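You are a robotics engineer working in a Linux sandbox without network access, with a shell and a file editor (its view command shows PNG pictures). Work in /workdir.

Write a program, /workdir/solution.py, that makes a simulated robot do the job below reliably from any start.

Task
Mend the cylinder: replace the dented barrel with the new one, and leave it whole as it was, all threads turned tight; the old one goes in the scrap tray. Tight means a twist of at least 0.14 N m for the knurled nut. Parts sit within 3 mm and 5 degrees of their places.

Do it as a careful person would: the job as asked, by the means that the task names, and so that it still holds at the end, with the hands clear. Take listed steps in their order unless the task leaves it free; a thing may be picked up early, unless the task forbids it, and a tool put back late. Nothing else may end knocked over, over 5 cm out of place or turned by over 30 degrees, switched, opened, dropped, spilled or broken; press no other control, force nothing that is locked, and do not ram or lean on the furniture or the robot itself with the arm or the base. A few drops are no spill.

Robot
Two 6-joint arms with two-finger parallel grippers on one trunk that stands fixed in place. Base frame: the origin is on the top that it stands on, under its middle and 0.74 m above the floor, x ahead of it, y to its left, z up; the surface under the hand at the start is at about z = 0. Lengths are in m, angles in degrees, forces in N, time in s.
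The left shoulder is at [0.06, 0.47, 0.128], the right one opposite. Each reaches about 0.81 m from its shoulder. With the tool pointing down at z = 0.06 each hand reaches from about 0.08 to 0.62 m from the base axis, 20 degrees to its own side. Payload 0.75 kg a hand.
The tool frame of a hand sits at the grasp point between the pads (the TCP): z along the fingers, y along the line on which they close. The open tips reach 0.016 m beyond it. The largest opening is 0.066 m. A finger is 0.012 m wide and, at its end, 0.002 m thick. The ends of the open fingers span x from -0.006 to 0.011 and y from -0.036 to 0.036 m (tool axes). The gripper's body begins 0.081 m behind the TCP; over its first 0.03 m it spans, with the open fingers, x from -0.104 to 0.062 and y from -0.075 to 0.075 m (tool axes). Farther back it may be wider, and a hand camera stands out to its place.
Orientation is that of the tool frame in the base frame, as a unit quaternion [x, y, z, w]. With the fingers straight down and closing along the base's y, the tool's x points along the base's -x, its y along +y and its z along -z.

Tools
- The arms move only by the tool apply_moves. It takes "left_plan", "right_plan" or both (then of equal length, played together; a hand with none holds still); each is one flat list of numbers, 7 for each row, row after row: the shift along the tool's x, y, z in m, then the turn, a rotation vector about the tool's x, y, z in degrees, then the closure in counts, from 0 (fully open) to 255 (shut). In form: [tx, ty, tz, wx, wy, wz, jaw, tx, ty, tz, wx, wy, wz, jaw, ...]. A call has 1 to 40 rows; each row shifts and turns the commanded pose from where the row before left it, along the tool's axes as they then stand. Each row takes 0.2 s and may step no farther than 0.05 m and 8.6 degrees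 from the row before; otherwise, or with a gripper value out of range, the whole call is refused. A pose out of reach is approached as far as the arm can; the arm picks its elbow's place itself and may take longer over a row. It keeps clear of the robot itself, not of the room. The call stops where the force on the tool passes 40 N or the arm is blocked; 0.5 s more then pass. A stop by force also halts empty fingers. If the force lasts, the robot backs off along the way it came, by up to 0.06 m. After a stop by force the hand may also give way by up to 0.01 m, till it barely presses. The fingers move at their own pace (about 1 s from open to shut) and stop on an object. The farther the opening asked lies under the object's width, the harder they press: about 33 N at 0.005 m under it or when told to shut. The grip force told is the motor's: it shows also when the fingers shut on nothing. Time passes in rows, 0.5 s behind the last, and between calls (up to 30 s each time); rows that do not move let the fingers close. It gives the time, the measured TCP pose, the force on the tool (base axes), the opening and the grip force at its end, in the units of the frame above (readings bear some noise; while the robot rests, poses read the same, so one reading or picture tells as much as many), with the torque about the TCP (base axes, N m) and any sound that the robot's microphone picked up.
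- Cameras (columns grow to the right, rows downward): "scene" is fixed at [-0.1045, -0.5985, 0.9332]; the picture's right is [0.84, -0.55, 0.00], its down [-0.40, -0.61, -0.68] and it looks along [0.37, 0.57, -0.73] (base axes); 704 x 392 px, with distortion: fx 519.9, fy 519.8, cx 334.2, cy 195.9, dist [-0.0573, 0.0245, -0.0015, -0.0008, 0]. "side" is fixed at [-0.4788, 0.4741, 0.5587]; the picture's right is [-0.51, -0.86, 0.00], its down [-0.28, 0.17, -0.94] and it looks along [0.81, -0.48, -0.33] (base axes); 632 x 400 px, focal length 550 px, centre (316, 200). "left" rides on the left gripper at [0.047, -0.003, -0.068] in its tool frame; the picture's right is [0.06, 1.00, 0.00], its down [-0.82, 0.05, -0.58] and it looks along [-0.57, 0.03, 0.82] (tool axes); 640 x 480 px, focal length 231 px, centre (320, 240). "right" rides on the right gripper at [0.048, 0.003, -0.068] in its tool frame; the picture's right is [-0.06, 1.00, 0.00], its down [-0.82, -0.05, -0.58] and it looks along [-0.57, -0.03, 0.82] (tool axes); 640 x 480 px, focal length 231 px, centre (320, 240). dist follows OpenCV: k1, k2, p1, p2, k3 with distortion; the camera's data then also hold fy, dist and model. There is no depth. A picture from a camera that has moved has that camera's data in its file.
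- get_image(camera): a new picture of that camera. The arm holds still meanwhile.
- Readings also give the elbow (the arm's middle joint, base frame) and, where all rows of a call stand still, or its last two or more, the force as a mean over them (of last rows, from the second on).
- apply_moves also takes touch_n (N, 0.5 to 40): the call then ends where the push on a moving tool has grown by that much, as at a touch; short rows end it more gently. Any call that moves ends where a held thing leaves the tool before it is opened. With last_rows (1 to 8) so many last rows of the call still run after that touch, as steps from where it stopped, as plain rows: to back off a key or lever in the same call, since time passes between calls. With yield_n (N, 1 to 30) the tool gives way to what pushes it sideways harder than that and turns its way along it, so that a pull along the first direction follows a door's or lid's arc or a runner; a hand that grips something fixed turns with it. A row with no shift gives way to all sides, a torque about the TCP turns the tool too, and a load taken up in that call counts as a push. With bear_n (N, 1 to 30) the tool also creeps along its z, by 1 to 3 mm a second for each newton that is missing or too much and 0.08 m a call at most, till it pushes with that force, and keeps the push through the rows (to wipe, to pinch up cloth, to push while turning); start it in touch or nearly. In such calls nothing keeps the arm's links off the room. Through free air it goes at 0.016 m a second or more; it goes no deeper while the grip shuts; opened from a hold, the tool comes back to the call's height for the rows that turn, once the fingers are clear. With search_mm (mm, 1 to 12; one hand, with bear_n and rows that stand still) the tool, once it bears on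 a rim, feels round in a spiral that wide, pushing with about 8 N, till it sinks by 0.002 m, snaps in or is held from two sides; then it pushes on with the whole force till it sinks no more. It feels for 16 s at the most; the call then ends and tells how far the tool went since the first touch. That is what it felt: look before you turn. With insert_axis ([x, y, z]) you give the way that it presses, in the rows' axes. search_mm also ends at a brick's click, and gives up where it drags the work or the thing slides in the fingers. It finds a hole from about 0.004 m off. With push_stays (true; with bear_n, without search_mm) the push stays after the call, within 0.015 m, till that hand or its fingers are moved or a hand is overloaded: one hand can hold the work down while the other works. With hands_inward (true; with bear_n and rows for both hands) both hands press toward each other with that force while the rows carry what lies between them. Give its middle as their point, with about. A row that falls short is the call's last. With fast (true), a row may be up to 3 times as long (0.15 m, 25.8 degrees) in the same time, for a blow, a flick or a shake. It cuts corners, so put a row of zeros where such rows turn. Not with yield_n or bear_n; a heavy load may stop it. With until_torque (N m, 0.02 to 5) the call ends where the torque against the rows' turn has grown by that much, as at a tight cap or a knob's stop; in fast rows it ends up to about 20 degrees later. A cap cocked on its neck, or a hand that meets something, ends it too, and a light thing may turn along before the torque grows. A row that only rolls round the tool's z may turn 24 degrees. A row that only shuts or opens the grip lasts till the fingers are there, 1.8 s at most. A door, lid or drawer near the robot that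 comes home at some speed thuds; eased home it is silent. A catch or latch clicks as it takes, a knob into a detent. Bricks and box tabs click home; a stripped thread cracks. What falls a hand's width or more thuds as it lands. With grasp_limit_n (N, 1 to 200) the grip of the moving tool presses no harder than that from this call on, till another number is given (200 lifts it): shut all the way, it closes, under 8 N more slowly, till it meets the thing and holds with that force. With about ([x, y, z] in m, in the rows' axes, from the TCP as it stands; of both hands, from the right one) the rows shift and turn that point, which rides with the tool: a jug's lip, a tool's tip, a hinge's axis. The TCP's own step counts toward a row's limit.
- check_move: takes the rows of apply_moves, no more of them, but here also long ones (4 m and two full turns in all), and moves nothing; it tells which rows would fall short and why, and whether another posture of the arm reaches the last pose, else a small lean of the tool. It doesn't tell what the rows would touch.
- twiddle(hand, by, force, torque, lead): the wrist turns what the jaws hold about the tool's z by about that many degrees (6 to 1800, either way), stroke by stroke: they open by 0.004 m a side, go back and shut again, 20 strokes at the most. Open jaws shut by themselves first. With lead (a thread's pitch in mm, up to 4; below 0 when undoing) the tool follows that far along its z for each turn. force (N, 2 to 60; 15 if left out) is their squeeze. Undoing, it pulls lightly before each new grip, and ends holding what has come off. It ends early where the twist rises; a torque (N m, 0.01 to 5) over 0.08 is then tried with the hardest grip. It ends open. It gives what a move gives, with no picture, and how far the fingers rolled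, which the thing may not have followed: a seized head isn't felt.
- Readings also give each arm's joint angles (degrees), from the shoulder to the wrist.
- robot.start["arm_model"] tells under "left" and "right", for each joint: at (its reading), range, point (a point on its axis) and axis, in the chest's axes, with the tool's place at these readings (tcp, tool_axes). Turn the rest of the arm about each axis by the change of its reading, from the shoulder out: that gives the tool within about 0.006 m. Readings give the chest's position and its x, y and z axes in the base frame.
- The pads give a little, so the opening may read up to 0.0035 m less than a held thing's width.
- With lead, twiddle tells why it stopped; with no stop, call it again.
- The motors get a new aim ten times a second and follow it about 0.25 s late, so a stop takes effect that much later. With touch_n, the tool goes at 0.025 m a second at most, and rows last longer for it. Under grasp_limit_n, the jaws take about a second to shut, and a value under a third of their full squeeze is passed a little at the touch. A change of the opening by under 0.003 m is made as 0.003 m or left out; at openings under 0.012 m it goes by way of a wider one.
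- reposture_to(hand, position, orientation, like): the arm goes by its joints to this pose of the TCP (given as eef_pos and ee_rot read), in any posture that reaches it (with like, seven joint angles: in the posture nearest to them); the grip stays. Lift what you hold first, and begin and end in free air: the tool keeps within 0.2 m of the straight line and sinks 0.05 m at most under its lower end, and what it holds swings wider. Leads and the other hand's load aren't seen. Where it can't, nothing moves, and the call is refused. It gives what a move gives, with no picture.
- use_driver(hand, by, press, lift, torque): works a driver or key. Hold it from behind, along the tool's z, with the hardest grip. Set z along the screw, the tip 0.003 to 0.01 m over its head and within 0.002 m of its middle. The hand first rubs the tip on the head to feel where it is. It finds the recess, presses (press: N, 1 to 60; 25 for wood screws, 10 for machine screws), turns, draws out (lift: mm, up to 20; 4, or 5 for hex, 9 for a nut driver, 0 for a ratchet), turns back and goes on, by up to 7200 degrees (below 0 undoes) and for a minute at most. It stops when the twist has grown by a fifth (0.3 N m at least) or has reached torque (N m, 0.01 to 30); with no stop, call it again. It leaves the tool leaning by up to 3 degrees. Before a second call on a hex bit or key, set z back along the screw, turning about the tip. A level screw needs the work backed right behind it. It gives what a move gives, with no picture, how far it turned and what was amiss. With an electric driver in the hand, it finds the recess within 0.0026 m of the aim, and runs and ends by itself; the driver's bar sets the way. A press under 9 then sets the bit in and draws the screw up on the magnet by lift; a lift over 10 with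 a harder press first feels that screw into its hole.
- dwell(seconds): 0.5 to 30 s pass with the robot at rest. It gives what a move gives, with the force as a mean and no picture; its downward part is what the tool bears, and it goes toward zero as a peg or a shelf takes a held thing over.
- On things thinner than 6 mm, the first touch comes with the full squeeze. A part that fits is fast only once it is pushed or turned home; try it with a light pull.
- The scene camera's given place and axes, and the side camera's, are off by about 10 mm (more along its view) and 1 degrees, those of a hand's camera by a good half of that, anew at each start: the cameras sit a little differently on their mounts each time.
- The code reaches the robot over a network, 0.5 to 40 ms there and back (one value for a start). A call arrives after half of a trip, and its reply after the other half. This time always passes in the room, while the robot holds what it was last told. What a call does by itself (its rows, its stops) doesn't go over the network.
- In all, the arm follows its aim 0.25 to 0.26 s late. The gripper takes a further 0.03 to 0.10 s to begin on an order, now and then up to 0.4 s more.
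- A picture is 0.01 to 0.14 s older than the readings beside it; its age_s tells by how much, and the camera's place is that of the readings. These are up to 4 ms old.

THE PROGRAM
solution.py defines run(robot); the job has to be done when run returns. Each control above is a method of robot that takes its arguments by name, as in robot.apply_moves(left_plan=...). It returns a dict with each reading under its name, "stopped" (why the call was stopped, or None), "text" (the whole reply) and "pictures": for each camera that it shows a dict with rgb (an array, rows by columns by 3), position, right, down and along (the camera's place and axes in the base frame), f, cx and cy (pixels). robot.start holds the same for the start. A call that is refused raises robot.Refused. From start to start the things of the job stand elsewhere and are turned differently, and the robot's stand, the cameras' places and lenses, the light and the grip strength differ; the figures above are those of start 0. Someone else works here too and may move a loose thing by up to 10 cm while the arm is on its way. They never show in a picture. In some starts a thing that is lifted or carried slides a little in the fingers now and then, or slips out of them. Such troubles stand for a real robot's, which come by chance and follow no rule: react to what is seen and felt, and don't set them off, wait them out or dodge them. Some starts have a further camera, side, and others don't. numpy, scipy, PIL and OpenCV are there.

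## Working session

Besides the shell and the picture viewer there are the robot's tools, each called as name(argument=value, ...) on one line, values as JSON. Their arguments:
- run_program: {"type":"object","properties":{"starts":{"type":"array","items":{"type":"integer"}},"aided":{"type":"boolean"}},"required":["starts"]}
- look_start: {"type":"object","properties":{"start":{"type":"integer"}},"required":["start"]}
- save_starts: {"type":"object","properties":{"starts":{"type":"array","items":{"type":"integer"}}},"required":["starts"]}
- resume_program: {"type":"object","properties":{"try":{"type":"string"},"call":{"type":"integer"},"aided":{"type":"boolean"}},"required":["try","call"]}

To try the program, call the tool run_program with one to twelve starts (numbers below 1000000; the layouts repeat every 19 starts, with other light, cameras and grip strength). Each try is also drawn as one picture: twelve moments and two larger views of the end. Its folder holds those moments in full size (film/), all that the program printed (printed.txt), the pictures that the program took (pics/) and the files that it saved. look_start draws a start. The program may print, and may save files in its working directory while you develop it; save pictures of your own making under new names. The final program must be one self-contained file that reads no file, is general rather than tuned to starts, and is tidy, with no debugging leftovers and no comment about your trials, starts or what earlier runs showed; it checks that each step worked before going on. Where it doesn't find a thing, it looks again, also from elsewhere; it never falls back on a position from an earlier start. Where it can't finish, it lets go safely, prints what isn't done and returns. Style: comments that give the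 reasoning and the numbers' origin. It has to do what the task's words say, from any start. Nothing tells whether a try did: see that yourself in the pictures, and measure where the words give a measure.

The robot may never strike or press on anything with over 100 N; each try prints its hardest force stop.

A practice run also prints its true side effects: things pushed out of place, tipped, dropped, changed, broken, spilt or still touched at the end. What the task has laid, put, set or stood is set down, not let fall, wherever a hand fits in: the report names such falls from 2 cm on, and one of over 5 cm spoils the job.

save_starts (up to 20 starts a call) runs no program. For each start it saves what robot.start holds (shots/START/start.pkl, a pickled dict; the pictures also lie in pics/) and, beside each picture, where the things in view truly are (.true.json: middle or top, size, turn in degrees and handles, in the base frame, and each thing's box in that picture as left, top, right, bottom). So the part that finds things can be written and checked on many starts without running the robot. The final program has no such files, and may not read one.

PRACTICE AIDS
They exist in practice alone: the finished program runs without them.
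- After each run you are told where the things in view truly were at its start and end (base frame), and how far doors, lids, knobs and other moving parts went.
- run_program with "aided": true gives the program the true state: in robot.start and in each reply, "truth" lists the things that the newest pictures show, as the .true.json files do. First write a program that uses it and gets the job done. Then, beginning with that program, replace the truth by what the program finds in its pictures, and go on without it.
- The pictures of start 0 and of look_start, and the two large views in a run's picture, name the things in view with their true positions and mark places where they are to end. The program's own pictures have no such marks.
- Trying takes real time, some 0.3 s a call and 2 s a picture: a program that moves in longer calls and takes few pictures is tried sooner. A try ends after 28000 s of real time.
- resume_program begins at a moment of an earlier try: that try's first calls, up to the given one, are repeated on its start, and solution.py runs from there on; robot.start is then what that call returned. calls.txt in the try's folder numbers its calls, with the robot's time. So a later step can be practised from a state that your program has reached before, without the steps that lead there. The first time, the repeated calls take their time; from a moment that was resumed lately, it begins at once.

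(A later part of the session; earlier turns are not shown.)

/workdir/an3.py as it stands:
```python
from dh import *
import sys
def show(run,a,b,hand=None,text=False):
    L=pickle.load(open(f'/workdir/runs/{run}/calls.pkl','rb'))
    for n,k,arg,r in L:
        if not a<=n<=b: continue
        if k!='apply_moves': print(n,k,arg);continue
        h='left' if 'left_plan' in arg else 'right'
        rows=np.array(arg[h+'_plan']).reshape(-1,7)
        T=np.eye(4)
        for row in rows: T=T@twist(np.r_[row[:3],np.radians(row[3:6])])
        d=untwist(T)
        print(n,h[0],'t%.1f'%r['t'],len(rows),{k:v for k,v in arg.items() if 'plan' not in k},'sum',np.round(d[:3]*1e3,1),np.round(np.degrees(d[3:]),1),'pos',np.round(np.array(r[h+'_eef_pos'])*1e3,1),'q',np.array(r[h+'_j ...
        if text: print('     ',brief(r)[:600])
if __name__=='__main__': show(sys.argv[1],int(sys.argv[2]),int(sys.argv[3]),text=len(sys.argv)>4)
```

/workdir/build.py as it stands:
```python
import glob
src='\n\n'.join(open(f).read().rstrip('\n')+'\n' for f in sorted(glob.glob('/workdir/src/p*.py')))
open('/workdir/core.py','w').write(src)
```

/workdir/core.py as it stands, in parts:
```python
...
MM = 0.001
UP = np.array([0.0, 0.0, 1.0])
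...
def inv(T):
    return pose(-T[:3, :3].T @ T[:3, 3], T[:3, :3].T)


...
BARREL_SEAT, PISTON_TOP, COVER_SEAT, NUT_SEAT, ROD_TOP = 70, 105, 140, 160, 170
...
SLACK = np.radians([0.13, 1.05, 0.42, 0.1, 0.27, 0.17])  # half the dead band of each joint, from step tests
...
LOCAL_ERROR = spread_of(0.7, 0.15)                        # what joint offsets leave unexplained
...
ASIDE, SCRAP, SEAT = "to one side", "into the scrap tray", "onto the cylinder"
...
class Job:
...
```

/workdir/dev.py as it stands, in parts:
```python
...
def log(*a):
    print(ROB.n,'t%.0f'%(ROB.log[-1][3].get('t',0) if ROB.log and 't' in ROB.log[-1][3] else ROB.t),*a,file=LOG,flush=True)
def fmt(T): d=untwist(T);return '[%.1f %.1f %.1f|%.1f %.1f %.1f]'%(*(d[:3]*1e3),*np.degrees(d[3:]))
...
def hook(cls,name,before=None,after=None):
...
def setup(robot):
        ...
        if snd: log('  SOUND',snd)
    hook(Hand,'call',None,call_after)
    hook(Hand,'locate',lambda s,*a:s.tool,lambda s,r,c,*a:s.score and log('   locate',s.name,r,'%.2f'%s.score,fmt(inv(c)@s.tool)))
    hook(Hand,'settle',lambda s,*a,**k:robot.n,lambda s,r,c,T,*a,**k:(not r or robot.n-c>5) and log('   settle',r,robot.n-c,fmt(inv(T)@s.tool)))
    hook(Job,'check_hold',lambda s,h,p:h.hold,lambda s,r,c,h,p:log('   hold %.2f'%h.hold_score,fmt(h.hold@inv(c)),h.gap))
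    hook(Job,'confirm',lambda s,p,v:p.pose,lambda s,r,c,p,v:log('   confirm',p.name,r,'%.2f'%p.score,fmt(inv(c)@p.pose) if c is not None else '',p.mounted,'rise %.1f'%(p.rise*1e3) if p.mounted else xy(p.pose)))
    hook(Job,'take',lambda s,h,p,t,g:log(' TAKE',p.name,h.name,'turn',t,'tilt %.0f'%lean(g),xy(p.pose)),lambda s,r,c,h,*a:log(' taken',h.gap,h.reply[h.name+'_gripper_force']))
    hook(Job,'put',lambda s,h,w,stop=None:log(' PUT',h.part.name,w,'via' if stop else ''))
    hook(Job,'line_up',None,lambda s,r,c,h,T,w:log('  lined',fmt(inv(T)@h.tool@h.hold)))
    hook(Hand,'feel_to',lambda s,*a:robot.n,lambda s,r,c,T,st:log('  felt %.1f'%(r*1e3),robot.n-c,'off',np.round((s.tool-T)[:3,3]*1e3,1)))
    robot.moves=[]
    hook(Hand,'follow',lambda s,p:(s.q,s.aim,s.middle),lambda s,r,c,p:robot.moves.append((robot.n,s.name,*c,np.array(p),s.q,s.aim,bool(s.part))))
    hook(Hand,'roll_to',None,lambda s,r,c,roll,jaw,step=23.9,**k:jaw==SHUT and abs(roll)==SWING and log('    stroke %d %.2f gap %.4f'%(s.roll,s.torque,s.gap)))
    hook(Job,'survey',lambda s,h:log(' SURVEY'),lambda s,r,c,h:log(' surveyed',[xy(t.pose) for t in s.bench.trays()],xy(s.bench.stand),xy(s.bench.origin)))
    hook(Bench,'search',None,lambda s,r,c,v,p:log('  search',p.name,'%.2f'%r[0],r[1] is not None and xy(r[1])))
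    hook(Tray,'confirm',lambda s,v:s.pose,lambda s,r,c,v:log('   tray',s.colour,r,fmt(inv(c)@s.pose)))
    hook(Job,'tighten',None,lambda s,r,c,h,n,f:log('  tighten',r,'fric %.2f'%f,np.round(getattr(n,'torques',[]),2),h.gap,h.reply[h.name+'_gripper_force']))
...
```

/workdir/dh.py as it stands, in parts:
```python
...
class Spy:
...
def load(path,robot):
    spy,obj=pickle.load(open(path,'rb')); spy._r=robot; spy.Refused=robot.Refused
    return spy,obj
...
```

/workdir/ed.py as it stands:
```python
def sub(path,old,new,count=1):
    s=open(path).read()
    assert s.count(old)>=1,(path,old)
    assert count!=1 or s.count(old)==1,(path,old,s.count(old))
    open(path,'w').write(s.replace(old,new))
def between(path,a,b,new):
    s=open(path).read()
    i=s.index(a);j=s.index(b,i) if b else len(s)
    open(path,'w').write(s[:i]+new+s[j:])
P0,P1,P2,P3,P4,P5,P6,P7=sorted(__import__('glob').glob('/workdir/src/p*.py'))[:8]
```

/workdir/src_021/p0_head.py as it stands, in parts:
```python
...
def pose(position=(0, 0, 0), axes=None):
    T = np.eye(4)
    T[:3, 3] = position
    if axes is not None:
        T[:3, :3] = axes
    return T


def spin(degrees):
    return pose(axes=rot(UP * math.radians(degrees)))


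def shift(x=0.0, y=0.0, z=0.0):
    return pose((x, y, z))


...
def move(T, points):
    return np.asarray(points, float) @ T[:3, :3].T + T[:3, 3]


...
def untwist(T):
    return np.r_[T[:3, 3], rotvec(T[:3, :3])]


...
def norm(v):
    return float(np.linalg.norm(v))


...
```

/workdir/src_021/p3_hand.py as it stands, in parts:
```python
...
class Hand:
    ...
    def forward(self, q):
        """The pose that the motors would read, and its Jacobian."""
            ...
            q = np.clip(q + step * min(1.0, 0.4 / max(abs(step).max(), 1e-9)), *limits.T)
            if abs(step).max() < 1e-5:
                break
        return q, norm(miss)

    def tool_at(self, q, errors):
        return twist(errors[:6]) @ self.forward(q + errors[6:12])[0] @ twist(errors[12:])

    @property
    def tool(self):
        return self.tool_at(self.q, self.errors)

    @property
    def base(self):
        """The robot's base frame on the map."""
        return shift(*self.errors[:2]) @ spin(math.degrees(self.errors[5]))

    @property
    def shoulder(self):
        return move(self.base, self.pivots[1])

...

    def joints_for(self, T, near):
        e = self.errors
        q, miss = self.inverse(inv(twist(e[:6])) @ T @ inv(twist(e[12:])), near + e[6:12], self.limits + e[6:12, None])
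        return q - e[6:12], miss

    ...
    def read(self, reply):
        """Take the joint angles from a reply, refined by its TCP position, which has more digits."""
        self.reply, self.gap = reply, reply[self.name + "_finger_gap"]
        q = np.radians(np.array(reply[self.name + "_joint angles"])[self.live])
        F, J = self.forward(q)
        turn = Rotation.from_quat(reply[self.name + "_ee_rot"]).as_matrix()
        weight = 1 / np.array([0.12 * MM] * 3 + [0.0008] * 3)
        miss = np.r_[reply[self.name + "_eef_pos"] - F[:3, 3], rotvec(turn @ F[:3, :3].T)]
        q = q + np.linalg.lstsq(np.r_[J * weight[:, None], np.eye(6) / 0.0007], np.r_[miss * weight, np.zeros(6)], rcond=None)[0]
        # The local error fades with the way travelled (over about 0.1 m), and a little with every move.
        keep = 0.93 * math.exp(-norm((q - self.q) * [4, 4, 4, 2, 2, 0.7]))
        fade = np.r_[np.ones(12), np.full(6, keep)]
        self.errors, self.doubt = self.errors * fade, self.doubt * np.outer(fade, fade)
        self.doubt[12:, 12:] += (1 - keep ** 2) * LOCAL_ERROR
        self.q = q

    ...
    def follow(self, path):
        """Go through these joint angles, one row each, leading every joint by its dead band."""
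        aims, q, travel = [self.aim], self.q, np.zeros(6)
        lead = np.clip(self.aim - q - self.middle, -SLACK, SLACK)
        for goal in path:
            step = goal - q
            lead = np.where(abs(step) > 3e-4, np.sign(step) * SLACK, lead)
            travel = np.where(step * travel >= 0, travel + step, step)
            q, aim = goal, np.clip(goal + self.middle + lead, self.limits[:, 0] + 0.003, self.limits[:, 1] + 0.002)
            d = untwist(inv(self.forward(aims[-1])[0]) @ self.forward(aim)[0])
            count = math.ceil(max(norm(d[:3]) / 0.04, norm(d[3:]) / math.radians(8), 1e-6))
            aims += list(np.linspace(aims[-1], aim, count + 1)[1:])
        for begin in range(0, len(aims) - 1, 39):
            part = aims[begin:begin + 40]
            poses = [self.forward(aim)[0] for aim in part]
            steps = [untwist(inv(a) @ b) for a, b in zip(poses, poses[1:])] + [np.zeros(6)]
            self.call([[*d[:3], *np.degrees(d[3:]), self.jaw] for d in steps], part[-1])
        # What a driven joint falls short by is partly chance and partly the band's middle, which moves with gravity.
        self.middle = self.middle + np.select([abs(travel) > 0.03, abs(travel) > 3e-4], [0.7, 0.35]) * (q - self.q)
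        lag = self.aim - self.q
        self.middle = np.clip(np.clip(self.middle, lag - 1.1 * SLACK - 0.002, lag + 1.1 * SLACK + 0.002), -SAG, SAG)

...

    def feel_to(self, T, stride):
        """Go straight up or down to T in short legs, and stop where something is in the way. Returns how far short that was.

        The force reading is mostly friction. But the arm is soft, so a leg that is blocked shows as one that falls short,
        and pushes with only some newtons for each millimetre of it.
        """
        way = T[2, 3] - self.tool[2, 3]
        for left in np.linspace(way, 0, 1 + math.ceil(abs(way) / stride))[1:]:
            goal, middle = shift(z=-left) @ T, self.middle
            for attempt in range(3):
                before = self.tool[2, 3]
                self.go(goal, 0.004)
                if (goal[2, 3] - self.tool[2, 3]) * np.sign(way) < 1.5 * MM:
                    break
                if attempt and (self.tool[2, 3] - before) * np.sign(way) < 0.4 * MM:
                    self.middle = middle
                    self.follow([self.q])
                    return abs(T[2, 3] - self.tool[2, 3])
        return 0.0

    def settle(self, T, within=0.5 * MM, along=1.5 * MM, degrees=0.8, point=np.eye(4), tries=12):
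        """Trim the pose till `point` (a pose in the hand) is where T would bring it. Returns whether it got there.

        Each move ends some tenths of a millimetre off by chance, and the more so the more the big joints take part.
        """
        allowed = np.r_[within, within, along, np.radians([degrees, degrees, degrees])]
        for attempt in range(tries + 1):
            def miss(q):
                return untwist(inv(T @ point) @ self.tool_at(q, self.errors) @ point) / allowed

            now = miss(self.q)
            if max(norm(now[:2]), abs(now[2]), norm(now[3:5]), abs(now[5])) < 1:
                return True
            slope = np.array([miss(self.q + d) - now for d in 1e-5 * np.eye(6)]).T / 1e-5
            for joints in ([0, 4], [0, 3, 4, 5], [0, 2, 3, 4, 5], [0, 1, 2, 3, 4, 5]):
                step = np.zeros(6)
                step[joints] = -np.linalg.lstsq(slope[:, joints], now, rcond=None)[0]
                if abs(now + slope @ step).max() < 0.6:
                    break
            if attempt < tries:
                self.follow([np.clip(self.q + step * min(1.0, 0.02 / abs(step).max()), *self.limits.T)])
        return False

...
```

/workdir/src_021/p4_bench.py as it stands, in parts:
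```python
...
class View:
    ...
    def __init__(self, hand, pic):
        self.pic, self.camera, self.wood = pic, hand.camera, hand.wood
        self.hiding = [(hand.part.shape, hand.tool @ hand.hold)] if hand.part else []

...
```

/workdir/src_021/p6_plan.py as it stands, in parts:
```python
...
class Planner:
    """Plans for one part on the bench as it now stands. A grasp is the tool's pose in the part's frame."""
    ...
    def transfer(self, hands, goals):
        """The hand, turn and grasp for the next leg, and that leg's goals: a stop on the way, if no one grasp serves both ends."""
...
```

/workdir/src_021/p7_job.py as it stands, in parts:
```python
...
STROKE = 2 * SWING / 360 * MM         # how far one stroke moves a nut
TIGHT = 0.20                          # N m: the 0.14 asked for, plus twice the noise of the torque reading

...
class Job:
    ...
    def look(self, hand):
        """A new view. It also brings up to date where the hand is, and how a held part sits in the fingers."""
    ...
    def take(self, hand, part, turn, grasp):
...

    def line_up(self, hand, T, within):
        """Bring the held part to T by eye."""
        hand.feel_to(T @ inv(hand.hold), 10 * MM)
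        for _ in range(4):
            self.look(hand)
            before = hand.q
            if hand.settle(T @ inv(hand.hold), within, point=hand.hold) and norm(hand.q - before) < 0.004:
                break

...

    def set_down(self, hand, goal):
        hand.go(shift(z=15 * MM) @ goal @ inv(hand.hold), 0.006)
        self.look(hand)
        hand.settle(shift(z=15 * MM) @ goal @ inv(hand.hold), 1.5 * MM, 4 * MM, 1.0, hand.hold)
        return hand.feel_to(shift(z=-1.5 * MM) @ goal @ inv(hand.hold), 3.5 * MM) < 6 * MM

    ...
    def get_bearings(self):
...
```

```bash
cd /workdir; cat dh.py; cat > an5.py <<'E'
from dh import *
import sys,core
def hands(run):
    r,job=pickle.load(open(f'/workdir/runs/{run}/step0.pkl','rb'))
    return {h.name:h for h in job.hands}
def show(run,a,b):
    H=hands(run);M=pickle.load(open(f'/workdir/runs/{run}/moves.pkl','rb'))
    np.set_printoptions(precision=2,suppress=True,linewidth=200,floatmode='fixed')
    for n,name,q0,aim0,mid,path,q1,aim1,hold in M:
        if a<=n<=b:
            h=H[name];g=path[-1]
            print(n,len(path),'step',np.degrees(g-q0),'err',np.degrees(q1-g),'lag',np.degrees(aim1-q1)[[1,2,4]],'mid',np.degrees(mid)[[1,2,4]],'mm',np.round((h.forward(q1)[0]-h.forward(g)[0])[:3,3]*1e3,1))
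if __name__=='__main__': show(sys.argv[1],int(sys.argv[2]),int(sys.argv[3]))
E
python3 an5.py 021_start0 540 580
```

```text
"""dev harness: call counting, checkpoints"""
import sys; sys.path.insert(0,'/workdir')
from core import *
import pickle, os, time
np.set_printoptions(precision=4,suppress=True,linewidth=200)
class Spy:
    def __init__(s,robot,n=0):
        s._r=robot; s.n=n; s.start=robot.start; s.Refused=robot.Refused; s.truth=robot.start.get('truth'); s.log=[]
    def __getattr__(s,k):
        if k.startswith('_'): raise AttributeError(k)
        f=getattr(s._r,k)
        def g(**a):
            s.n+=1
            r=f(**a)
            if r.get('truth'): s.truth=r['truth']
            s.log.append((s.n,k,a,{x:y for x,y in r.items() if x!='pictures'}))
            return r
        return g
    def __getstate__(s): return {'n':s.n,'start':s.start,'log':s.log,'truth':s.truth}
    def __setstate__(s,d): s.__dict__.update(d)
def save(name,robot,obj):
    pickle.dump((robot,obj),open(name+'.pkl','wb')); print('CHECKPOINT',name,'call',robot.n)
def load(path,robot):
    spy,obj=pickle.load(open(path,'rb')); spy._r=robot; spy.Refused=robot.Refused
    return spy,obj
def things(tr,name): return [t for t in tr if t['name']==name]
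def brief(r):
    keys=('left_','right_','chest','t:','left joints','right joints')
    return ' | '.join(l for l in r['text'].split('\n') if not l.startswith(keys))
540 17 step [ 43.78  38.91 -45.51  -0.09   8.41  -0.76] err [-0.43  1.13  0.31  0.02 -0.40 -0.24] lag [-0.25 -1.25  0.81] mid [-0.16 -0.52  0.14] mm [  3.60  -0.40 -10.40]
542 1 step [ 0.39 -1.14  1.89 -0.04 -1.90  0.25] err [-0.12  0.56 -0.34 -0.03  0.32 -0.19] lag [-2.56  0.03 -0.17] mid [-0.96 -0.74  0.42] mm [ 1.20 -0.30 -2.50]
544 1 step [ 0.12 -0.59  0.46  0.01 -0.20  0.20] err [-0.04  0.31 -0.09 -0.04  0.03 -0.09] lag [-2.65  0.01 -0.11] mid [-1.29 -0.50  0.20] mm [ 0.60 -0.30 -2.00]
545 1 step [ 0.04  0.00 -0.39  0.03  0.53  0.09] err [ 0.14 -0.00 -0.27 -0.05  0.31  0.09] lag [-2.45 -0.62  0.14] mid [-1.40 -0.47  0.19] mm [-0.90 -0.20  1.40]
546 1 step [-0.14 -0.41  0.87  0.05 -0.97 -0.09] err [ 0.12  0.31 -0.31  0.16  0.16  0.09] lag [-2.76  0.36 -0.35] mid [-1.40 -0.37  0.08] mm [-1.10 -1.40 -0.80]
547 1 step [-0.20  0.00  0.00  0.00  0.24  0.00] err [ 0.10 -0.05  0.06 -0.03  0.06 -0.10] lag [-2.51  0.14  0.23] mid [-1.51 -0.22  0.02] mm [-0.80  0.20  0.10]
548 1 step [-0.08  0.00  0.00  0.00 -0.11  0.00] err [ 0.02 -0.07  0.10  0.04  0.00 -0.03] lag [-2.44  0.05 -0.27] mid [-1.51 -0.22  0.00] mm [-0.40  0.30  0.00]
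549 1 step [-0.04  0.00  0.00  0.00 -0.10  0.00] err [ 0.04 -0.01 -0.01 -0.00  0.10 -0.00] lag [-2.43  0.05 -0.37] mid [-1.51 -0.22 -0.00] mm [-0.40  0.20  0.10]
550 1 step [-0.04  0.00  0.00  0.00 -0.09  0.00] err [ 0.03 -0.02 -0.00 -0.00  0.10 -0.01] lag [-2.42  0.06 -0.41] mid [-1.51 -0.22 -0.04] mm [-0.30  0.30  0.20]
551 1 step [-0.03  0.00  0.00  0.00 -0.09  0.00] err [ 0.02 -0.01 -0.05  0.01  0.08 -0.01] lag [-2.41  0.11 -0.42] mid [-1.51 -0.22 -0.07] mm [-0.20  0.10  0.30]
553 2 step [ 0.03 -0.35  1.39 -0.16 -1.47  0.01] err [-0.03 -0.10 -0.13 -0.07 -0.08  0.05] lag [-2.46  0.34 -0.29] mid [-1.51 -0.22 -0.10] mm [ 0.70 -0.50  1.50]
554 2 step [ 0.03  0.06  1.05  0.07 -0.84 -0.05] err [-0.14 -0.45 -0.31  0.15 -0.33  0.01] lag [ 0.02  0.56 -0.02] mid [-1.47 -0.17 -0.07] mm [ 1.20 -1.50  4.90]
555 2 step [ 0.15  0.40  0.37 -0.15  0.28 -0.00] err [-0.08 -0.48 -0.24  0.03 -0.37 -0.24] lag [0.29 0.64 0.68] mid [-1.25 -0.02  0.04] mm [ 1.00 -1.40  4.90]
556 1 step [0.00 0.00 0.00 0.00 0.00 0.00] err [ 0.01  0.03 -0.01  0.03  0.11  0.00] lag [-0.45  0.26  0.09] mid [-1.47 -0.17 -0.07] mm [-0.30  0.20 -0.10]
557 1 step [ 0.02  0.00 -3.03 -0.00  3.02  0.01] err [-0.05  0.15  0.30 -0.02 -0.04 -0.20] lag [-0.60 -0.89  0.24] mid [-1.47 -0.17 -0.07] mm [ 0.20  0.80 -2.70]
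558 1 step [ 0.14  0.17 -0.80 -0.06  1.11  0.45] err [-0.13 -0.11  0.30  0.03 -0.38 -0.18] lag [-0.32 -1.10  0.60] mid [-1.47 -0.38 -0.05] mm [ 0.90  0.20 -0.80]
560 3 step [  0.04  -6.58  11.04   0.06 -13.17   0.15] err [-0.11  0.16 -0.41  0.12  0.23  0.15] lag [-2.65  0.31 -0.31] mid [-1.44 -0.53  0.19] mm [ 0.70 -0.70  0.90]
561 2 step [ 0.09 -0.37  1.80 -0.12 -1.62 -0.18] err [-0.03 -0.25  0.32 -0.08 -0.29  0.00] lag [-2.35 -0.14  0.05] mid [-1.55 -0.24  0.03] mm [0.30 0.60 0.20]
563 2 step [-0.00  0.37  0.39  0.05 -0.36  0.00] err [ 0.08 -0.26  0.24  0.05 -0.29 -0.24] lag [-0.15 -0.28  0.15] mid [-1.46 -0.46  0.13] mm [-0.80 -0.10  0.80]
564 2 step [-0.08  0.31  0.65 -0.05 -0.69  0.23] err [ 0.08 -0.31 -0.66  0.03  0.65 -0.01] lag [-0.01  0.53 -0.69] mid [-1.37 -0.55  0.23] mm [-0.60 -0.30  5.80]
565 2 step [-0.08  0.28  0.69 -0.03 -0.69  0.01] err [ 0.07 -0.31 -0.36  0.06 -0.27 -0.03] lag [ 0.09  0.74 -0.28] mid [-1.26 -0.04 -0.28] mm [ 0.00 -2.30  4.50]
566 2 step [-0.07  0.27  0.41 -0.07  0.23  0.03] err [ 0.04 -0.29 -0.33  0.00 -0.35  0.09] lag [0.18 0.91 0.44] mid [-1.16  0.16 -0.18] mm [ 0.40 -2.30  4.20]
567 1 step [0.00 0.00 0.00 0.00 0.00 0.00] err [-0.01  0.01  0.00 -0.01  0.05 -0.01] lag [-0.33 -0.13  0.39] mid [-1.37 -0.55  0.23] mm [ 0.10  0.20 -0.10]
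568 1 step [ 0.02 -0.20 -2.86 -0.00  3.06  0.02] err [-0.01 -0.14 -0.08 -0.21  0.41  0.28] lag [-2.28 -0.89  0.09] mid [-1.37 -0.55  0.23] mm [0.30 1.50 1.40]
569 1 step [-0.01  0.24 -0.15  0.21  0.54 -0.35] err [-0.01 -0.02 -0.21  0.08  0.06 -0.24] lag [-0.25 -0.70  0.15] mid [-1.32 -0.49 -0.05] mm [ 0.00 -0.60  1.30]
571 4 step [ -0.07  -7.84  13.60   0.14 -17.14  -0.01] err [ 0.02 -0.28  0.13 -0.06 -0.22  0.04] lag [-2.08 -0.12 -0.13] mid [-1.31 -0.42 -0.07] mm [-0.00  0.10  1.60]
572 1 step [-0.01  0.06  0.24  0.06 -0.09  0.01] err [-0.00  0.32 -0.04 -0.04 -0.08  0.01] lag [-0.38 -0.05 -0.11] mid [-1.12 -0.51  0.08] mm [ 0.40 -0.70 -2.10]
573 2 step [-0.00 -0.15  1.08  0.05 -1.14 -0.03] err [-0.00  0.15 -0.38  0.00  0.31  0.00] lag [-2.43  0.30 -0.47] mid [-1.23 -0.49  0.11] mm [ 0.20 -0.60  0.80]
575 1 step [-0.07 -0.17  1.00  0.16 -1.25 -0.11] err [-0.06 -0.05 -0.11  0.13 -0.05 -0.01] lag [-2.28  0.25 -0.28] mid [-1.28 -0.27 -0.06] mm [ 0.20 -0.50  1.10]
576 2 step [ 0.06  0.12  0.72 -0.13 -0.67  0.00] err [-0.05 -0.03 -0.03  0.04 -0.63 -0.10] lag [-0.18  0.21  0.32] mid [-1.26 -0.24 -0.04] mm [ 0.90 -1.90  1.10]
577 2 step [ 0.05  0.12  0.62 -0.04 -0.08  0.08] err [-0.02 -0.16 -0.52 -0.04 -0.10 -0.07] lag [-0.04  0.71  0.00] mid [-1.25 -0.23  0.18] mm [ 1.10 -2.20  4.60]
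578 2 step [0.02 0.15 0.54 0.03 0.07 0.07] err [-0.01 -0.20 -0.47 -0.03 -0.14 -0.09] lag [0.06 1.02 0.62] mid [-1.20  0.13  0.21] mm [ 1.00 -2.10  4.70]
579 1 step [0.00 0.00 0.00 0.00 0.00 0.00] err [ 0.12  0.00 -0.03 -0.27  0.11  0.23] lag [-0.21  0.22  0.33] mid [-1.25 -0.23  0.18] mm [-0.20  0.20  0.00]
580 1 step [ 0.02 -0.47 -2.75 -0.02  3.22  0.05] err [ 0.12  0.15  0.26  0.03 -0.00  0.02] lag [-2.45 -0.91  0.45] mid [-1.25 -0.23  0.18] mm [-1.20  0.40 -2.80]
```

```bash
cd /workdir; cat > an6.py <<'E'
from dh import *
import glob
np.set_printoptions(precision=2,suppress=True,linewidth=200,floatmode='fixed')
R=[]
for f in sorted(glob.glob('runs/021_*/moves.pkl')):
    for n,name,q0,aim0,mid,path,q1,aim1,hold in pickle.load(open(f,'rb')):
        R.append((q0,aim0,mid,path[-1],q1,aim1,len(path)))
q0,aim0,mid,g,q1,aim1=[np.degrees(np.array([r[k] for r in R])) for k in range(6)]
step=g-q0;err=q1-g;da=aim1-aim0
big=abs(step).max(1)
print(len(R))
for j in range(6):
    print('joint',j)
    still=abs(step[:,j])<0.017
    lead=(aim1-q0-mid)[:,j]
    for name,m in (('still, others<0.3',still&(big<0.3)),('still, others .3-2',still&(big>=0.3)&(big<2)),('still, others>2',still&(big>=2))):
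        if m.sum()>3: print('  ',name,m.sum(),'err*sgn(lead) mean %.3f sd %.3f  mad %.3f'%(np.mean(err[m,j]*np.sign(lead[m])),err[m,j].std(),np.median(abs(err[m,j]))))
    for lo,hi in ((0.017,0.1),(0.1,0.3),(0.3,1),(1,3),(3,200)):
        for rev in (0,1):
            m=(abs(step[:,j])>=lo)&(abs(step[:,j])<hi)&((np.sign(step[:,j])*(aim0-q0-mid)[:,j]<0)==rev)
            if m.sum()>3: print('   step %.2f-%.1f rev %d n %d overshoot mean %.3f sd %.3f'%(lo,hi,rev,m.sum(),np.mean(err[m,j]*np.sign(step[m,j])),np.std(err[m,j]*np.sign(step[m,j]))))
E
python3 an6.py
```

```text
2578
joint 0
   still, others<0.3 129 err*sgn(lead) mean 0.016 sd 0.038  mad 0.011
   still, others .3-2 290 err*sgn(lead) mean 0.026 sd 0.062  mad 0.022
   still, others>2 70 err*sgn(lead) mean 0.021 sd 0.106  mad 0.039
   step 0.02-0.1 rev 0 n 623 overshoot mean -0.001 sd 0.087
   step 0.02-0.1 rev 1 n 485 overshoot mean -0.008 sd 0.106
   step 0.10-0.3 rev 0 n 427 overshoot mean -0.046 sd 0.205
   step 0.10-0.3 rev 1 n 213 overshoot mean -0.019 sd 0.143
   step 0.30-1.0 rev 0 n 99 overshoot mean -0.062 sd 0.241
   step 0.30-1.0 rev 1 n 26 overshoot mean -0.018 sd 0.203
   step 1.00-3.0 rev 0 n 15 overshoot mean 0.063 sd 0.395
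   step 1.00-3.0 rev 1 n 28 overshoot mean -0.021 sd 0.265
   step 3.00-200.0 rev 0 n 79 overshoot mean 0.169 sd 0.490
   step 3.00-200.0 rev 1 n 94 overshoot mean -0.001 sd 0.372
joint 1
   still, others<0.3 494 err*sgn(lead) mean 0.037 sd 0.071  mad 0.022
   still, others .3-2 568 err*sgn(lead) mean 0.039 sd 0.079  mad 0.025
   still, others>2 5 err*sgn(lead) mean 0.071 sd 0.090  mad 0.055
   step 0.02-0.1 rev 0 n 96 overshoot mean 0.027 sd 0.113
   step 0.02-0.1 rev 1 n 86 overshoot mean 0.070 sd 0.242
   step 0.10-0.3 rev 0 n 213 overshoot mean -0.006 sd 0.148
   step 0.10-0.3 rev 1 n 144 overshoot mean 0.041 sd 0.212
   step 0.30-1.0 rev 0 n 311 overshoot mean -0.052 sd 0.214
   step 0.30-1.0 rev 1 n 178 overshoot mean -0.034 sd 0.246
   step 1.00-3.0 rev 0 n 31 overshoot mean -0.037 sd 0.215
   step 1.00-3.0 rev 1 n 36 overshoot mean -0.208 sd 0.375
   step 3.00-200.0 rev 0 n 194 overshoot mean 0.384 sd 0.468
   step 3.00-200.0 rev 1 n 222 overshoot mean 0.574 sd 0.543
joint 2
   still, others<0.3 435 err*sgn(lead) mean 0.064 sd 0.131  mad 0.032
   still, others .3-2 301 err*sgn(lead) mean 0.061 sd 0.120  mad 0.032
   step 0.02-0.1 rev 0 n 47 overshoot mean 0.061 sd 0.111
   step 0.02-0.1 rev 1 n 24 overshoot mean 0.077 sd 0.193
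   step 0.10-0.3 rev 0 n 198 overshoot mean 0.002 sd 0.173
   step 0.10-0.3 rev 1 n 96 overshoot mean 0.070 sd 0.213
   step 0.30-1.0 rev 0 n 508 overshoot mean -0.029 sd 0.213
   step 0.30-1.0 rev 1 n 173 overshoot mean 0.047 sd 0.240
   step 1.00-3.0 rev 0 n 214 overshoot mean -0.024 sd 0.251
   step 1.00-3.0 rev 1 n 101 overshoot mean -0.045 sd 0.248
   step 3.00-200.0 rev 0 n 280 overshoot mean -0.033 sd 0.376
   step 3.00-200.0 rev 1 n 201 overshoot mean -0.002 sd 0.460
joint 3
   still, others<0.3 442 err*sgn(lead) mean 0.020 sd 0.092  mad 0.022
   still, others .3-2 285 err*sgn(lead) mean -0.009 sd 0.208  mad 0.037
   still, others>2 91 err*sgn(lead) mean 0.024 sd 0.101  mad 0.050
   step 0.02-0.1 rev 0 n 424 overshoot mean -0.009 sd 0.100
   step 0.02-0.1 rev 1 n 279 overshoot mean -0.018 sd 0.123
   step 0.10-0.3 rev 0 n 481 overshoot mean -0.019 sd 0.184
   step 0.10-0.3 rev 1 n 147 overshoot mean -0.006 sd 0.152
   step 0.30-1.0 rev 0 n 261 overshoot mean -0.386 sd 0.443
   step 0.30-1.0 rev 1 n 30 overshoot mean 0.139 sd 0.479
   step 1.00-3.0 rev 0 n 63 overshoot mean -0.234 sd 0.911
   step 1.00-3.0 rev 1 n 19 overshoot mean -0.281 sd 0.647
   step 3.00-200.0 rev 0 n 38 overshoot mean -13.311 sd 41.864
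   step 3.00-200.0 rev 1 n 18 overshoot mean 0.024 sd 1.472
joint 4
   still, others<0.3 56 err*sgn(lead) mean 0.049 sd 0.113  mad 0.030
   still, others .3-2 23 err*sgn(lead) mean 0.087 sd 0.161  mad 0.038
   step 0.02-0.1 rev 0 n 160 overshoot mean 0.026 sd 0.152
   step 0.02-0.1 rev 1 n 106 overshoot mean 0.049 sd 0.182
   step 0.10-0.3 rev 0 n 256 overshoot mean 0.002 sd 0.202
   step 0.10-0.3 rev 1 n 264 overshoot mean 0.027 sd 0.222
   step 0.30-1.0 rev 0 n 556 overshoot mean -0.012 sd 0.354
   step 0.30-1.0 rev 1 n 253 overshoot mean 0.018 sd 0.211
   step 1.00-3.0 rev 0 n 348 overshoot mean -0.001 sd 0.223
   step 1.00-3.0 rev 1 n 115 overshoot mean -0.021 sd 0.260
   step 3.00-200.0 rev 0 n 227 overshoot mean -0.034 sd 1.782
   step 3.00-200.0 rev 1 n 213 overshoot mean 0.050 sd 0.299
joint 5
   still, others<0.3 439 err*sgn(lead) mean 0.019 sd 0.129  mad 0.025
   still, others .3-2 245 err*sgn(lead) mean 0.025 sd 0.270  mad 0.060
   still, others>2 51 err*sgn(lead) mean 0.034 sd 0.291  mad 0.071
   step 0.02-0.1 rev 0 n 290 overshoot mean 0.019 sd 0.159
   step 0.02-0.1 rev 1 n 218 overshoot mean 0.050 sd 0.239
   step 0.10-0.3 rev 0 n 389 overshoot mean -0.020 sd 0.212
   step 0.10-0.3 rev 1 n 210 overshoot mean 0.007 sd 0.255
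   step 0.30-1.0 rev 0 n 348 overshoot mean -0.243 sd 0.411
   step 0.30-1.0 rev 1 n 40 overshoot mean 0.054 sd 0.404
   step 1.00-3.0 rev 0 n 107 overshoot mean -0.713 sd 0.826
   step 1.00-3.0 rev 1 n 15 overshoot mean -0.120 sd 0.558
   step 3.00-200.0 rev 0 n 77 overshoot mean -6.670 sd 30.224
   step 3.00-200.0 rev 1 n 132 overshoot mean -0.046 sd 0.756
```

```bash
cd /workdir; for s in 3 4 15; do echo == $s; grep "SAY\|felt [1-9]" runs/021_start$s/log.txt | cut -c1-140; done; grep -h -A1 "lined" runs/021_start{3,4,15}/log.txt | grep felt | cut -c1-80
```

```text
== 3
320 t592   felt 2.2 6 off [ 0.2 -0.2  2.2]
339 t622 SAY the left arm fell short; looking again
381 t705 SAY the left arm fell short; looking again
406 t736 SAY the left arm fell short; looking again
486 t836   felt 1.7 11 off [-0.3  0.3  1.7]
843 t1370   felt 1.8 5 off [-0.3  0.2  1.8]
== 4
96 t197   felt 13.2 5 off [-0.1 -0.3 13.2]
96 t197 SAY the fingers touched something on their way to the nut 2; looking again
165 t332   felt 1.9 7 off [0.5 0.1 1.9]
273 t547   felt 2.2 7 off [1.5 0.8 2.2]
298 t574   felt 10.7 3 off [  0.2  -0.5 -10.7]
298 t574 SAY the end cover does not come off; looking again
344 t641   felt 2.9 7 off [1.9 1.6 2.9]
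380 t688   felt 2.6 7 off [-1.1  1.8  2.6]
490 t801   felt 1.9 10 off [-0.1  1.   1.9]
548 t866   felt 2.0 11 off [ 0.5 -0.2  2. ]
978 t1490   felt 5.2 4 off [-1.1  0.5  5.2]
== 15
82 t179   felt 1.7 7 off [-0.  -0.6  1.7]
140 t295   felt 1.8 7 off [ 0.4 -0.6  1.8]
195 t408   felt 1.8 7 off [0.1 0.5 1.8]
247 t519   felt 2.0 7 off [0.4 0.2 2. ]
318 t606   felt 2.3 7 off [0.  0.2 2.3]
386 t674   felt 2.1 12 off [0.2 0.1 2.1]
444 t743   felt 1.7 3 off [ 0.5  0.  -1.7]
473 t766   felt 2.0 4 off [0.2 0.3 2. ]
681 t1099   felt 2.2 5 off [-0.1  0.2  2.2]
469 t821   felt 0.0 7 off [ 0.7  0.9 -0.3]
486 t836   felt 1.7 11 off [-0.3  0.3  1.7]
540 t892   felt 0.0 9 off [ 0.2 -0.3  1.1]
572 t928   felt 0.0 3 off [-0.7  0.3  1.1]
664 t1078   felt 0.0 2 off [-0.9  0.2  1.5]
763 t1237   felt 0.0 2 off [-0.7  0.2  1.3]
843 t1370   felt 1.8 5 off [-0.3  0.2  1.8]
443 t758   felt 0.0 8 off [-0.3  0.   0.6]
490 t801   felt 1.9 10 off [-0.1  1.   1.9]
548 t866   felt 2.0 11 off [ 0.5 -0.2  2. ]
633 t949   felt 0.0 4 off [ 0.5 -0.7  1.1]
731 t1111   felt 0.0 2 off [ 0.5 -0.5  1.1]
864 t1306   felt 0.0 4 off [ 0.7 -0.2  0.9]
978 t1490   felt 5.2 4 off [-1.1  0.5  5.2]
1010 t1517   felt 0.0 2 off [ 0.6 -0.7  1.1]
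366 t657   felt 0.0 8 off [-0.5  0.4  0.2]
386 t674   felt 2.1 12 off [0.2 0.1 2.1]
421 t715   felt 0.0 8 off [ 0.7 -0.1  1.4]
473 t766   felt 2.0 4 off [0.2 0.3 2. ]
561 t914   felt 0.0 4 off [0.2 0.2 1.4]
681 t1099   felt 2.2 5 off [-0.1  0.2  2.2]
761 t1240   felt 0.0 2 off [ 0.5 -0.1  0.8]
```

```bash
cd /workdir; python3 an5.py 021_start4 89 96; python3 an5.py 021_start4 292 298;  python3 an5.py 021_start4 974 978; python3 an3.py 021_start4 91 96 | cut -c1-220;  python3 an3.py 021_start4 295 298 | cut -c1-220
```

```text
89 1 step [-0.09 -1.28  2.60  0.23 -2.26 -0.37] err [ 0.09  0.22  0.41 -0.10 -0.46 -0.04] lag [-2.53  0.04 -0.18] mid [-1.27  0.03 -0.37] mm [-0.20  0.80 -4.00]
91 1 step [-0.01  0.00 -0.79 -0.14  0.89  0.18] err [-0.10 -0.17 -0.34 -0.06  0.40 -0.06] lag [-2.23 -0.33 -0.18] mid [-1.34 -0.25 -0.05] mm [ 0.80 -0.90  3.20]
92 2 step [ 0.08 -0.17  1.37  0.09 -1.35  0.04] err [-0.07  0.08  0.22 -0.08 -0.28 -0.03] lag [-2.47  0.06 -0.18] mid [-1.34 -0.13 -0.19] mm [ 1.00  0.10 -1.80]
93 1 step [ 0.05 -0.23  1.12  0.11 -0.90  0.02] err [-0.04 -0.10  0.39 -0.01 -0.30 -0.01] lag [-2.32 -0.18 -0.06] mid [-1.37 -0.21 -0.09] mm [ 0.30 -0.30 -1.20]
94 2 step [ 0.02 -0.02  0.90  0.03 -0.86 -0.00] err [-0.01 -0.01 -0.30  0.03  0.24  0.01] lag [-2.31  0.38 -0.50] mid [-1.33 -0.35  0.01] mm [-0.00  0.10  1.70]
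95 1 step [ 0.00  0.01  0.30 -0.02 -0.24 -0.02] err [-0.02 -0.01 -0.29  0.06  0.22 -0.35] lag [-2.30  0.51 -0.57] mid [-1.33 -0.20 -0.09] mm [-0.00  0.10  1.60]
96 1 step [0.00 0.00 0.00 0.00 0.00 0.00] err [-0.00 -0.03 -0.00 -0.01  0.14 -0.00] lag [-2.27  0.07 -0.39] mid [-1.33 -0.35  0.01] mm [-0.10 -0.50  0.20]
292 1 step [-0.05  0.00  0.00  0.00  0.25  0.00] err [ 0.01 -0.01  0.03  0.05 -0.32 -0.02] lag [-0.57 -0.34  0.22] mid [-1.43  0.10 -0.37] mm [ 0.00  1.00 -0.10]
293 1 step [-0.03  0.00  0.00  0.00  0.28  0.00] err [ 0.03 -0.01  0.03 -0.00 -0.26 -0.00] lag [-0.56 -0.35  0.33] mid [-1.43  0.10 -0.20] mm [ 0.00  0.80 -0.10]
294 1 step [-0.03  0.00  0.00  0.00  0.23  0.00] err [ 0.03  0.02  0.03 -0.12 -0.09  0.01] lag [-0.58 -0.35  0.28] mid [-1.43  0.10 -0.08] mm [ 0.20  0.10 -0.30]
296 1 step [-0.09 -0.38 -0.11  0.29  0.13 -0.15] err [-0.02  0.38 -0.20 -0.02  0.45 -0.10] lag [-2.85 -0.12 -0.23] mid [-1.43  0.10 -0.05] mm [ 0.10 -0.60 -2.00]
297 1 step [ 0.02 -0.38  0.21  0.02 -0.45  0.09] err [-0.04  0.11  0.22 -0.02 -0.10 -0.03] lag [-2.74  0.38 -0.37] mid [-1.58  0.17 -0.20] mm [ 0.20 -0.50 -2.00]
298 1 step [0.00 0.00 0.00 0.00 0.00 0.00] err [ 0.02 -0.03  0.31 -0.02 -0.38  0.01] lag [-2.44  0.07  0.06] mid [-1.43  0.10 -0.05] mm [-0.10  0.10 -1.30]
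974 1 step [-0.01  0.00  0.00  0.16 -0.07  0.52] err [ 0.00  0.00 -0.11 -0.06  0.08 -0.52] lag [-1.05  0.09 -0.55] mid [-0.51  0.36 -0.20] mm [0.20 0.10 0.60]
975 1 step [-0.01  0.38  0.10  0.07  0.01  0.52] err [ 0.06 -0.26  0.50  0.19 -0.43 -0.45] lag [ 0.80  0.28 -0.07] mid [-0.51  0.36 -0.23] mm [-1.20 -0.20 -0.60]
976 1 step [-0.06  0.28  0.15 -0.18 -0.23  0.44] err [ 0.08 -0.11 -0.16  0.15  0.15 -0.43] lag [ 0.74  0.77 -0.65] mid [-0.42  0.19 -0.23] mm [-1.10  0.30  1.70]
977 1 step [-0.08  0.10  0.17 -0.15 -0.16  0.43] err [ 0.09 -0.10 -0.18  0.12  0.12 -0.43] lag [ 0.77  0.84 -0.68] mid [-0.38  0.24 -0.28] mm [-1.00  0.50  1.70]
978 1 step [0.00 0.00 0.00 0.00 0.00 0.00] err [ 0.06  0.01 -0.01 -0.10  0.01 -0.07] lag [ 0.62  0.62 -0.51] mid [-0.42  0.19 -0.23] mm [-0.10  0.00 -0.00]
91 r t191.5 2 {} sum [-0.4 -0.2 -6.5] [ 0.4 -0.1  0.4] pos [205.6   0.1 204.9] q [72.8 28.2 54.1  0.  97.5 -5.1] F [0.0, -1.8, -2.9] 
92 r t192.6 3 {} sum [0.2 3.  7.4] [-0.3 -0.  -0.3] pos [205.8   1.1 197.4] q [72.8 28.1 55.7  0.  95.9 -5.1] F [4.0, 11.7, 3.7] 
93 r t193.5 2 {} sum [0.2 0.2 5. ] [-0.1 -0.  -0. ] pos [205.1   0.5 192.4] q [72.8 27.8 57.2  0.1 94.7 -5.1] F [3.1, 11.2, 2.8] 
94 r t194.7 3 {} sum [-0.1  0.   5.8] [-0.   0.1  0. ] pos [204.9   1.  189.6] q [72.8 27.7 57.8  0.2 94.1 -5.1] F [3.2, 9.1, 2.9] 
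95 r t195.6 2 {} sum [ 0.2 -0.7  0.9] [ 0.2  0.1 -0.3] pos [204.9   1.  189.5] q [72.8 27.7 57.8  0.2 94.1 -5.5] F [2.8, 7.2, 3.1] 
96 r t196.6 2 {} sum [-0.3  0.  -2.3] [-0.1 -0.1  0. ] pos [204.8   0.5 189.8] q [72.8 27.7 57.8  0.2 94.2 -5.5] F [-0.3, 0.1, -2.4] 
295 r t570.9 2 {} sum [0. 0. 0.] [0. 0. 0.] pos [182.1 -22.  151.6] q [ 74.8  21.7  74.7  -0.2  83.6 -18. ] F [0.4, 1.6, 1.7] 
296 r t571.8 2 {} sum [  1.2   0.7 -18.9] [ 0.4 -2.2 -0.2] pos [181.9 -22.7 153.3] q [ 74.7  21.7  74.4   0.1  84.2 -18.2] F [-0.5, 3.3, -4.0] 
297 r t572.8 2 {} sum [1.2 0.6 3.5] [-0.   0.   0.4] pos [182.  -22.7 153.2] q [ 74.7  21.4  74.8   0.1  83.7 -18.2] F [2.7, 11.7, 0.3] 
298 r t573.7 2 {} sum [ 0.1 -0.1  2.1] [-0.1  0.3 -0.1] pos [181.9 -22.7 151.9] q [ 74.7  21.4  75.1   0.1  83.3 -18.2] F [2.8, 12.0, -0.2] 
```

```bash
cd /workdir; python3 - <<'E'
from dh import *
L=pickle.load(open('runs/021_start0/calls.pkl','rb'))
for n,k,a,r in L:
    if n in (552,562,574,629,635):
        print(n,k,[ (t['name'],t.get('middle')) for t in r['truth'] if 'nut' in t['name'] or 'cyl' in t['name']])
print([r for n,k,a,r in L if n==552][0]['truth'][:3])
E
```

```text
552 get_image [('knurled nut', None), ('knurled nut', None), ('knurled nut', None), ('knurled nut', None)]
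562 get_image [('knurled nut', None), ('knurled nut', None), ('knurled nut', None), ('knurled nut', None)]
574 get_image [('knurled nut', None), ('knurled nut', None), ('knurled nut', None), ('knurled nut', None)]
629 get_image [('knurled nut', None), ('knurled nut', None), ('knurled nut', None), ('knurled nut', None)]
635 get_image [('knurled nut', None), ('knurled nut', None), ('knurled nut', None), ('knurled nut', None)]
[{'name': 'new barrel', 'centre': [0.235, 0.075, 0.105], 'size': [0.053, 0.053, 0.07], 'yaw': -136.0, 'tilt': 0, 'foot_top_z': [0.07, 0.14]}, {'name': 'end cover', 'centre': [0.235, 0.074, 0.149], 'size': [0.06, 0.06, 0.027], 'yaw': -90.0, 'tilt': 0, 'foot_top_z': [0.135, 0.162]}, {'name': 'knurled nut', 'centre': [0.23, 0.366, 0.014], 'size': [0.022, 0.022, 0.02], 'yaw': 111.0, 'tilt': 0, 'foot_top_z': [0.004, 0.024]}]
```

```bash
cd /workdir; cat > e1.py <<'E'
from ed import *
sub(P3,'''        # The local error fades with the way travelled (over about 0.1 m), and a little with every move.
        keep = 0.93 * math.exp(-norm((q - self.q) * [4, 4, 4, 2, 2, 0.7]))
        fade = np.r_[np.ones(12), np.full(6, keep)]
        self.errors, self.doubt = self.errors * fade, self.doubt * np.outer(fade, fade)
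        self.doubt[12:, 12:] += (1 - keep ** 2) * LOCAL_ERROR
''','''        # The local error fades with the way travelled (over about 0.1 m), and every move adds a little doubt about it.
        keep = math.exp(-norm((q - self.q) * [4, 4, 4, 2, 2, 0.7]))
        fade = np.r_[np.ones(12), np.full(6, keep)]
        self.errors, self.doubt = self.errors * fade, self.doubt * np.outer(fade, fade)
        self.doubt[12:, 12:] += (1.03 - keep ** 2) * LOCAL_ERROR
''')
sub(P3,'''        """Go through these joint angles, one row each, leading every joint by its dead band."""
        aims, q, travel = [self.aim], self.q, np.zeros(6)
        lead = np.clip(self.aim - q - self.middle, -SLACK, SLACK)
''','''        """Go through these joint angles, one row each, leading every joint by its dead band.

        A joint that is to stay is aimed near the middle of its band, as it would creep at the edge.
        """
        aims, q, travel = [self.aim], self.q, np.zeros(6)
        lead = 0.3 * np.clip(self.aim - q - self.middle, -SLACK, SLACK)
''')
between(P3,'    def feel_to(','    def settle(','''    def feel_to(self, T, stride):
        """Go straight up or down to T in short legs, and stop where something is in the way. Returns how far short that was.

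        The force reading is mostly friction. But the arm is soft, so it falls short where it is blocked, and pushes with
        only some newtons for each millimetre of that. In free air it falls short by up to half a degree of the shoulder.
        """
        way = T[2, 3] - self.tool[2, 3]
        blocked, middle = math.radians(0.7) * abs(self.forward(self.q)[1][2, 1]), self.middle

        def short():
            return (T[2, 3] - self.tool[2, 3]) * np.sign(way)

        for left in np.r_[np.linspace(abs(way), 0, 1 + math.ceil(abs(way) / stride))[1:], -1.5 * MM]:
            if short() > 2 * MM or left >= 0:
                self.go(shift(z=-left * np.sign(way)) @ T, 0.004)
                if short() - left > blocked:
                    self.middle = middle
                    break
        return max(short(), 0.0)

    def raised(self, T, height):
        """The pose from which the shoulder alone lowers the hand by this much, to T."""
        q = self.joints_for(T, self.q)[0]
        q[1] += height / self.forward(q)[1][2, 1]
        return self.tool_at(q, self.errors)

    def dip(self, depth):
        """Lower the hand by the shoulder alone. All other joints stick, so it keeps to its line within 0.2 mm or so."""
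        self.follow([self.q - np.eye(6)[1] * depth / self.forward(self.q)[1][2, 1]])

''')
between(P7,'    def line_up(','    def set_down(','''    def thread_on(self, hand, goal, level, within):
        """Line the held part up by eye just over a guide that ends at this level, and lower it 4 mm onto that."""
        crossing = shift(z=level - goal[2, 3]) @ goal
        hand.feel_to(shift(z=HOVER) @ crossing @ inv(hand.hold), 10 * MM)
        for _ in range(4):
            self.look(hand)
            before = hand.q
            if (hand.settle(hand.raised(crossing @ inv(hand.hold), HOVER), within, 1.5 * MM, 1.0, hand.hold)
                    and norm(hand.q - before) < 0.004):
                break
        middle = hand.middle
        for depth in (4.5 * MM, 6 * MM):
            hand.dip(hand.held[2, 3] - level + depth)
            if hand.held[2, 3] < level - 2.5 * MM:
                return True
        hand.middle = middle
        return False

    def fit_on(self, hand, goal):
        """Each part has to find the rods' tips and, if it is a barrel, then the piston."""
        part = hand.part
        levels = [level * MM for level in (ROD_TOP, PISTON_TOP) if level * MM > goal[2, 3]]
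        if not all(self.thread_on(hand, goal, level, (0.3 if part.play else 0.5) * MM) for level in levels):
            return False
        return part.play or hand.feel_to(shift(z=-1 * MM) @ goal @ inv(hand.hold), 5 * MM) < 3 * MM

''')
sub(P7,"TIGHT = 0.20 ","HOVER = 4 * MM                        # how far over its guide a part is lined up\nTIGHT = 0.20 ")
sub(P3,'''    def joints_for(self''','''    @property
    def held(self):
        return self.tool @ self.hold

    def joints_for(self''')
sub(P7,'hand.tool @ hand.hold','hand.held',9)
sub(P4,'hand.tool @ hand.hold','hand.held')
sub('dev.py',"""hook(Job,'line_up',None,lambda s,r,c,h,T,w:log('  lined',fmt(inv(T)@h.tool@h.hold)))""","""hook(Job,'thread_on',lambda s,*a:robot.n,lambda s,r,c,h,T,l,w:log('  threaded',r,robot.n-c,fmt(inv(T)@h.held)))
    hook(Hand,'dip',lambda s,d:s.held,lambda s,r,c,d:log('   dip %.1f'%(d*1e3),'from %.1f'%(c[2,3]*1e3),np.round((s.held-c)[:3,3]*1e3,1)))""")
E
python3 e1.py; python3 build.py
cat > ex2.py <<'E'
from dh import *
import dev,core
def go(robot):
    robot=Spy(robot);job=Job(robot);dev.setup(robot);log=dev.log
    job.get_bearings();b=job.bench;nut=b.nuts[0]
    goals=job.goals(nut,ASIDE,job.hands[:1])
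    hand,turn,grasp,leg=Planner(b,nut).transfer(job.hands,goals)
    job.take(hand,nut,turn,grasp)
    pickle.dump((robot,job),open('held.pkl','wb'));log('HELD')
    goal=nut.seat@spin(turn)
    r=(goal[:3,3]-hand.shoulder)*[1,1,0];r/=norm(r);t=np.cross(UP,r)
    res=[]
    try:
      for a,c in [(0,0),(.5,0),(-.5,0),(0,.5),(0,-.5),(0,0),(1,0),(-1,0),(0,1),(0,-1),(0,0),(1.5,0),(-1.5,0),(0,1.5),(0,-1.5),(0,0)]:
        h0=hand.hold
        ok=job.thread_on(hand,pose((a*r+c*t)*MM)@goal,ROD_TOP*MM,0.3*MM)
        d=(hand.held-goal)[:3,3]*1e3
        hand.dip(hand.held[2,3]-0.176)
        job.look(hand)
        s='TRY %s %s end r %.1f t %.1f z %.1f pitch %.1f'%((a,c),ok,d@r,d@t,d[2],np.degrees(untwist(hand.hold@inv(h0))[4]));log(s)
    finally: pickle.dump(robot.log,open('calls.pkl','wb'));pickle.dump(robot.moves,open('moves.pkl','wb'))
E
cat > solution.py <<'E'
import sys; sys.path.insert(0,'/workdir')
import ex2
def run(robot):
    ex2.go(robot)
E
```

```text
(no output)
```

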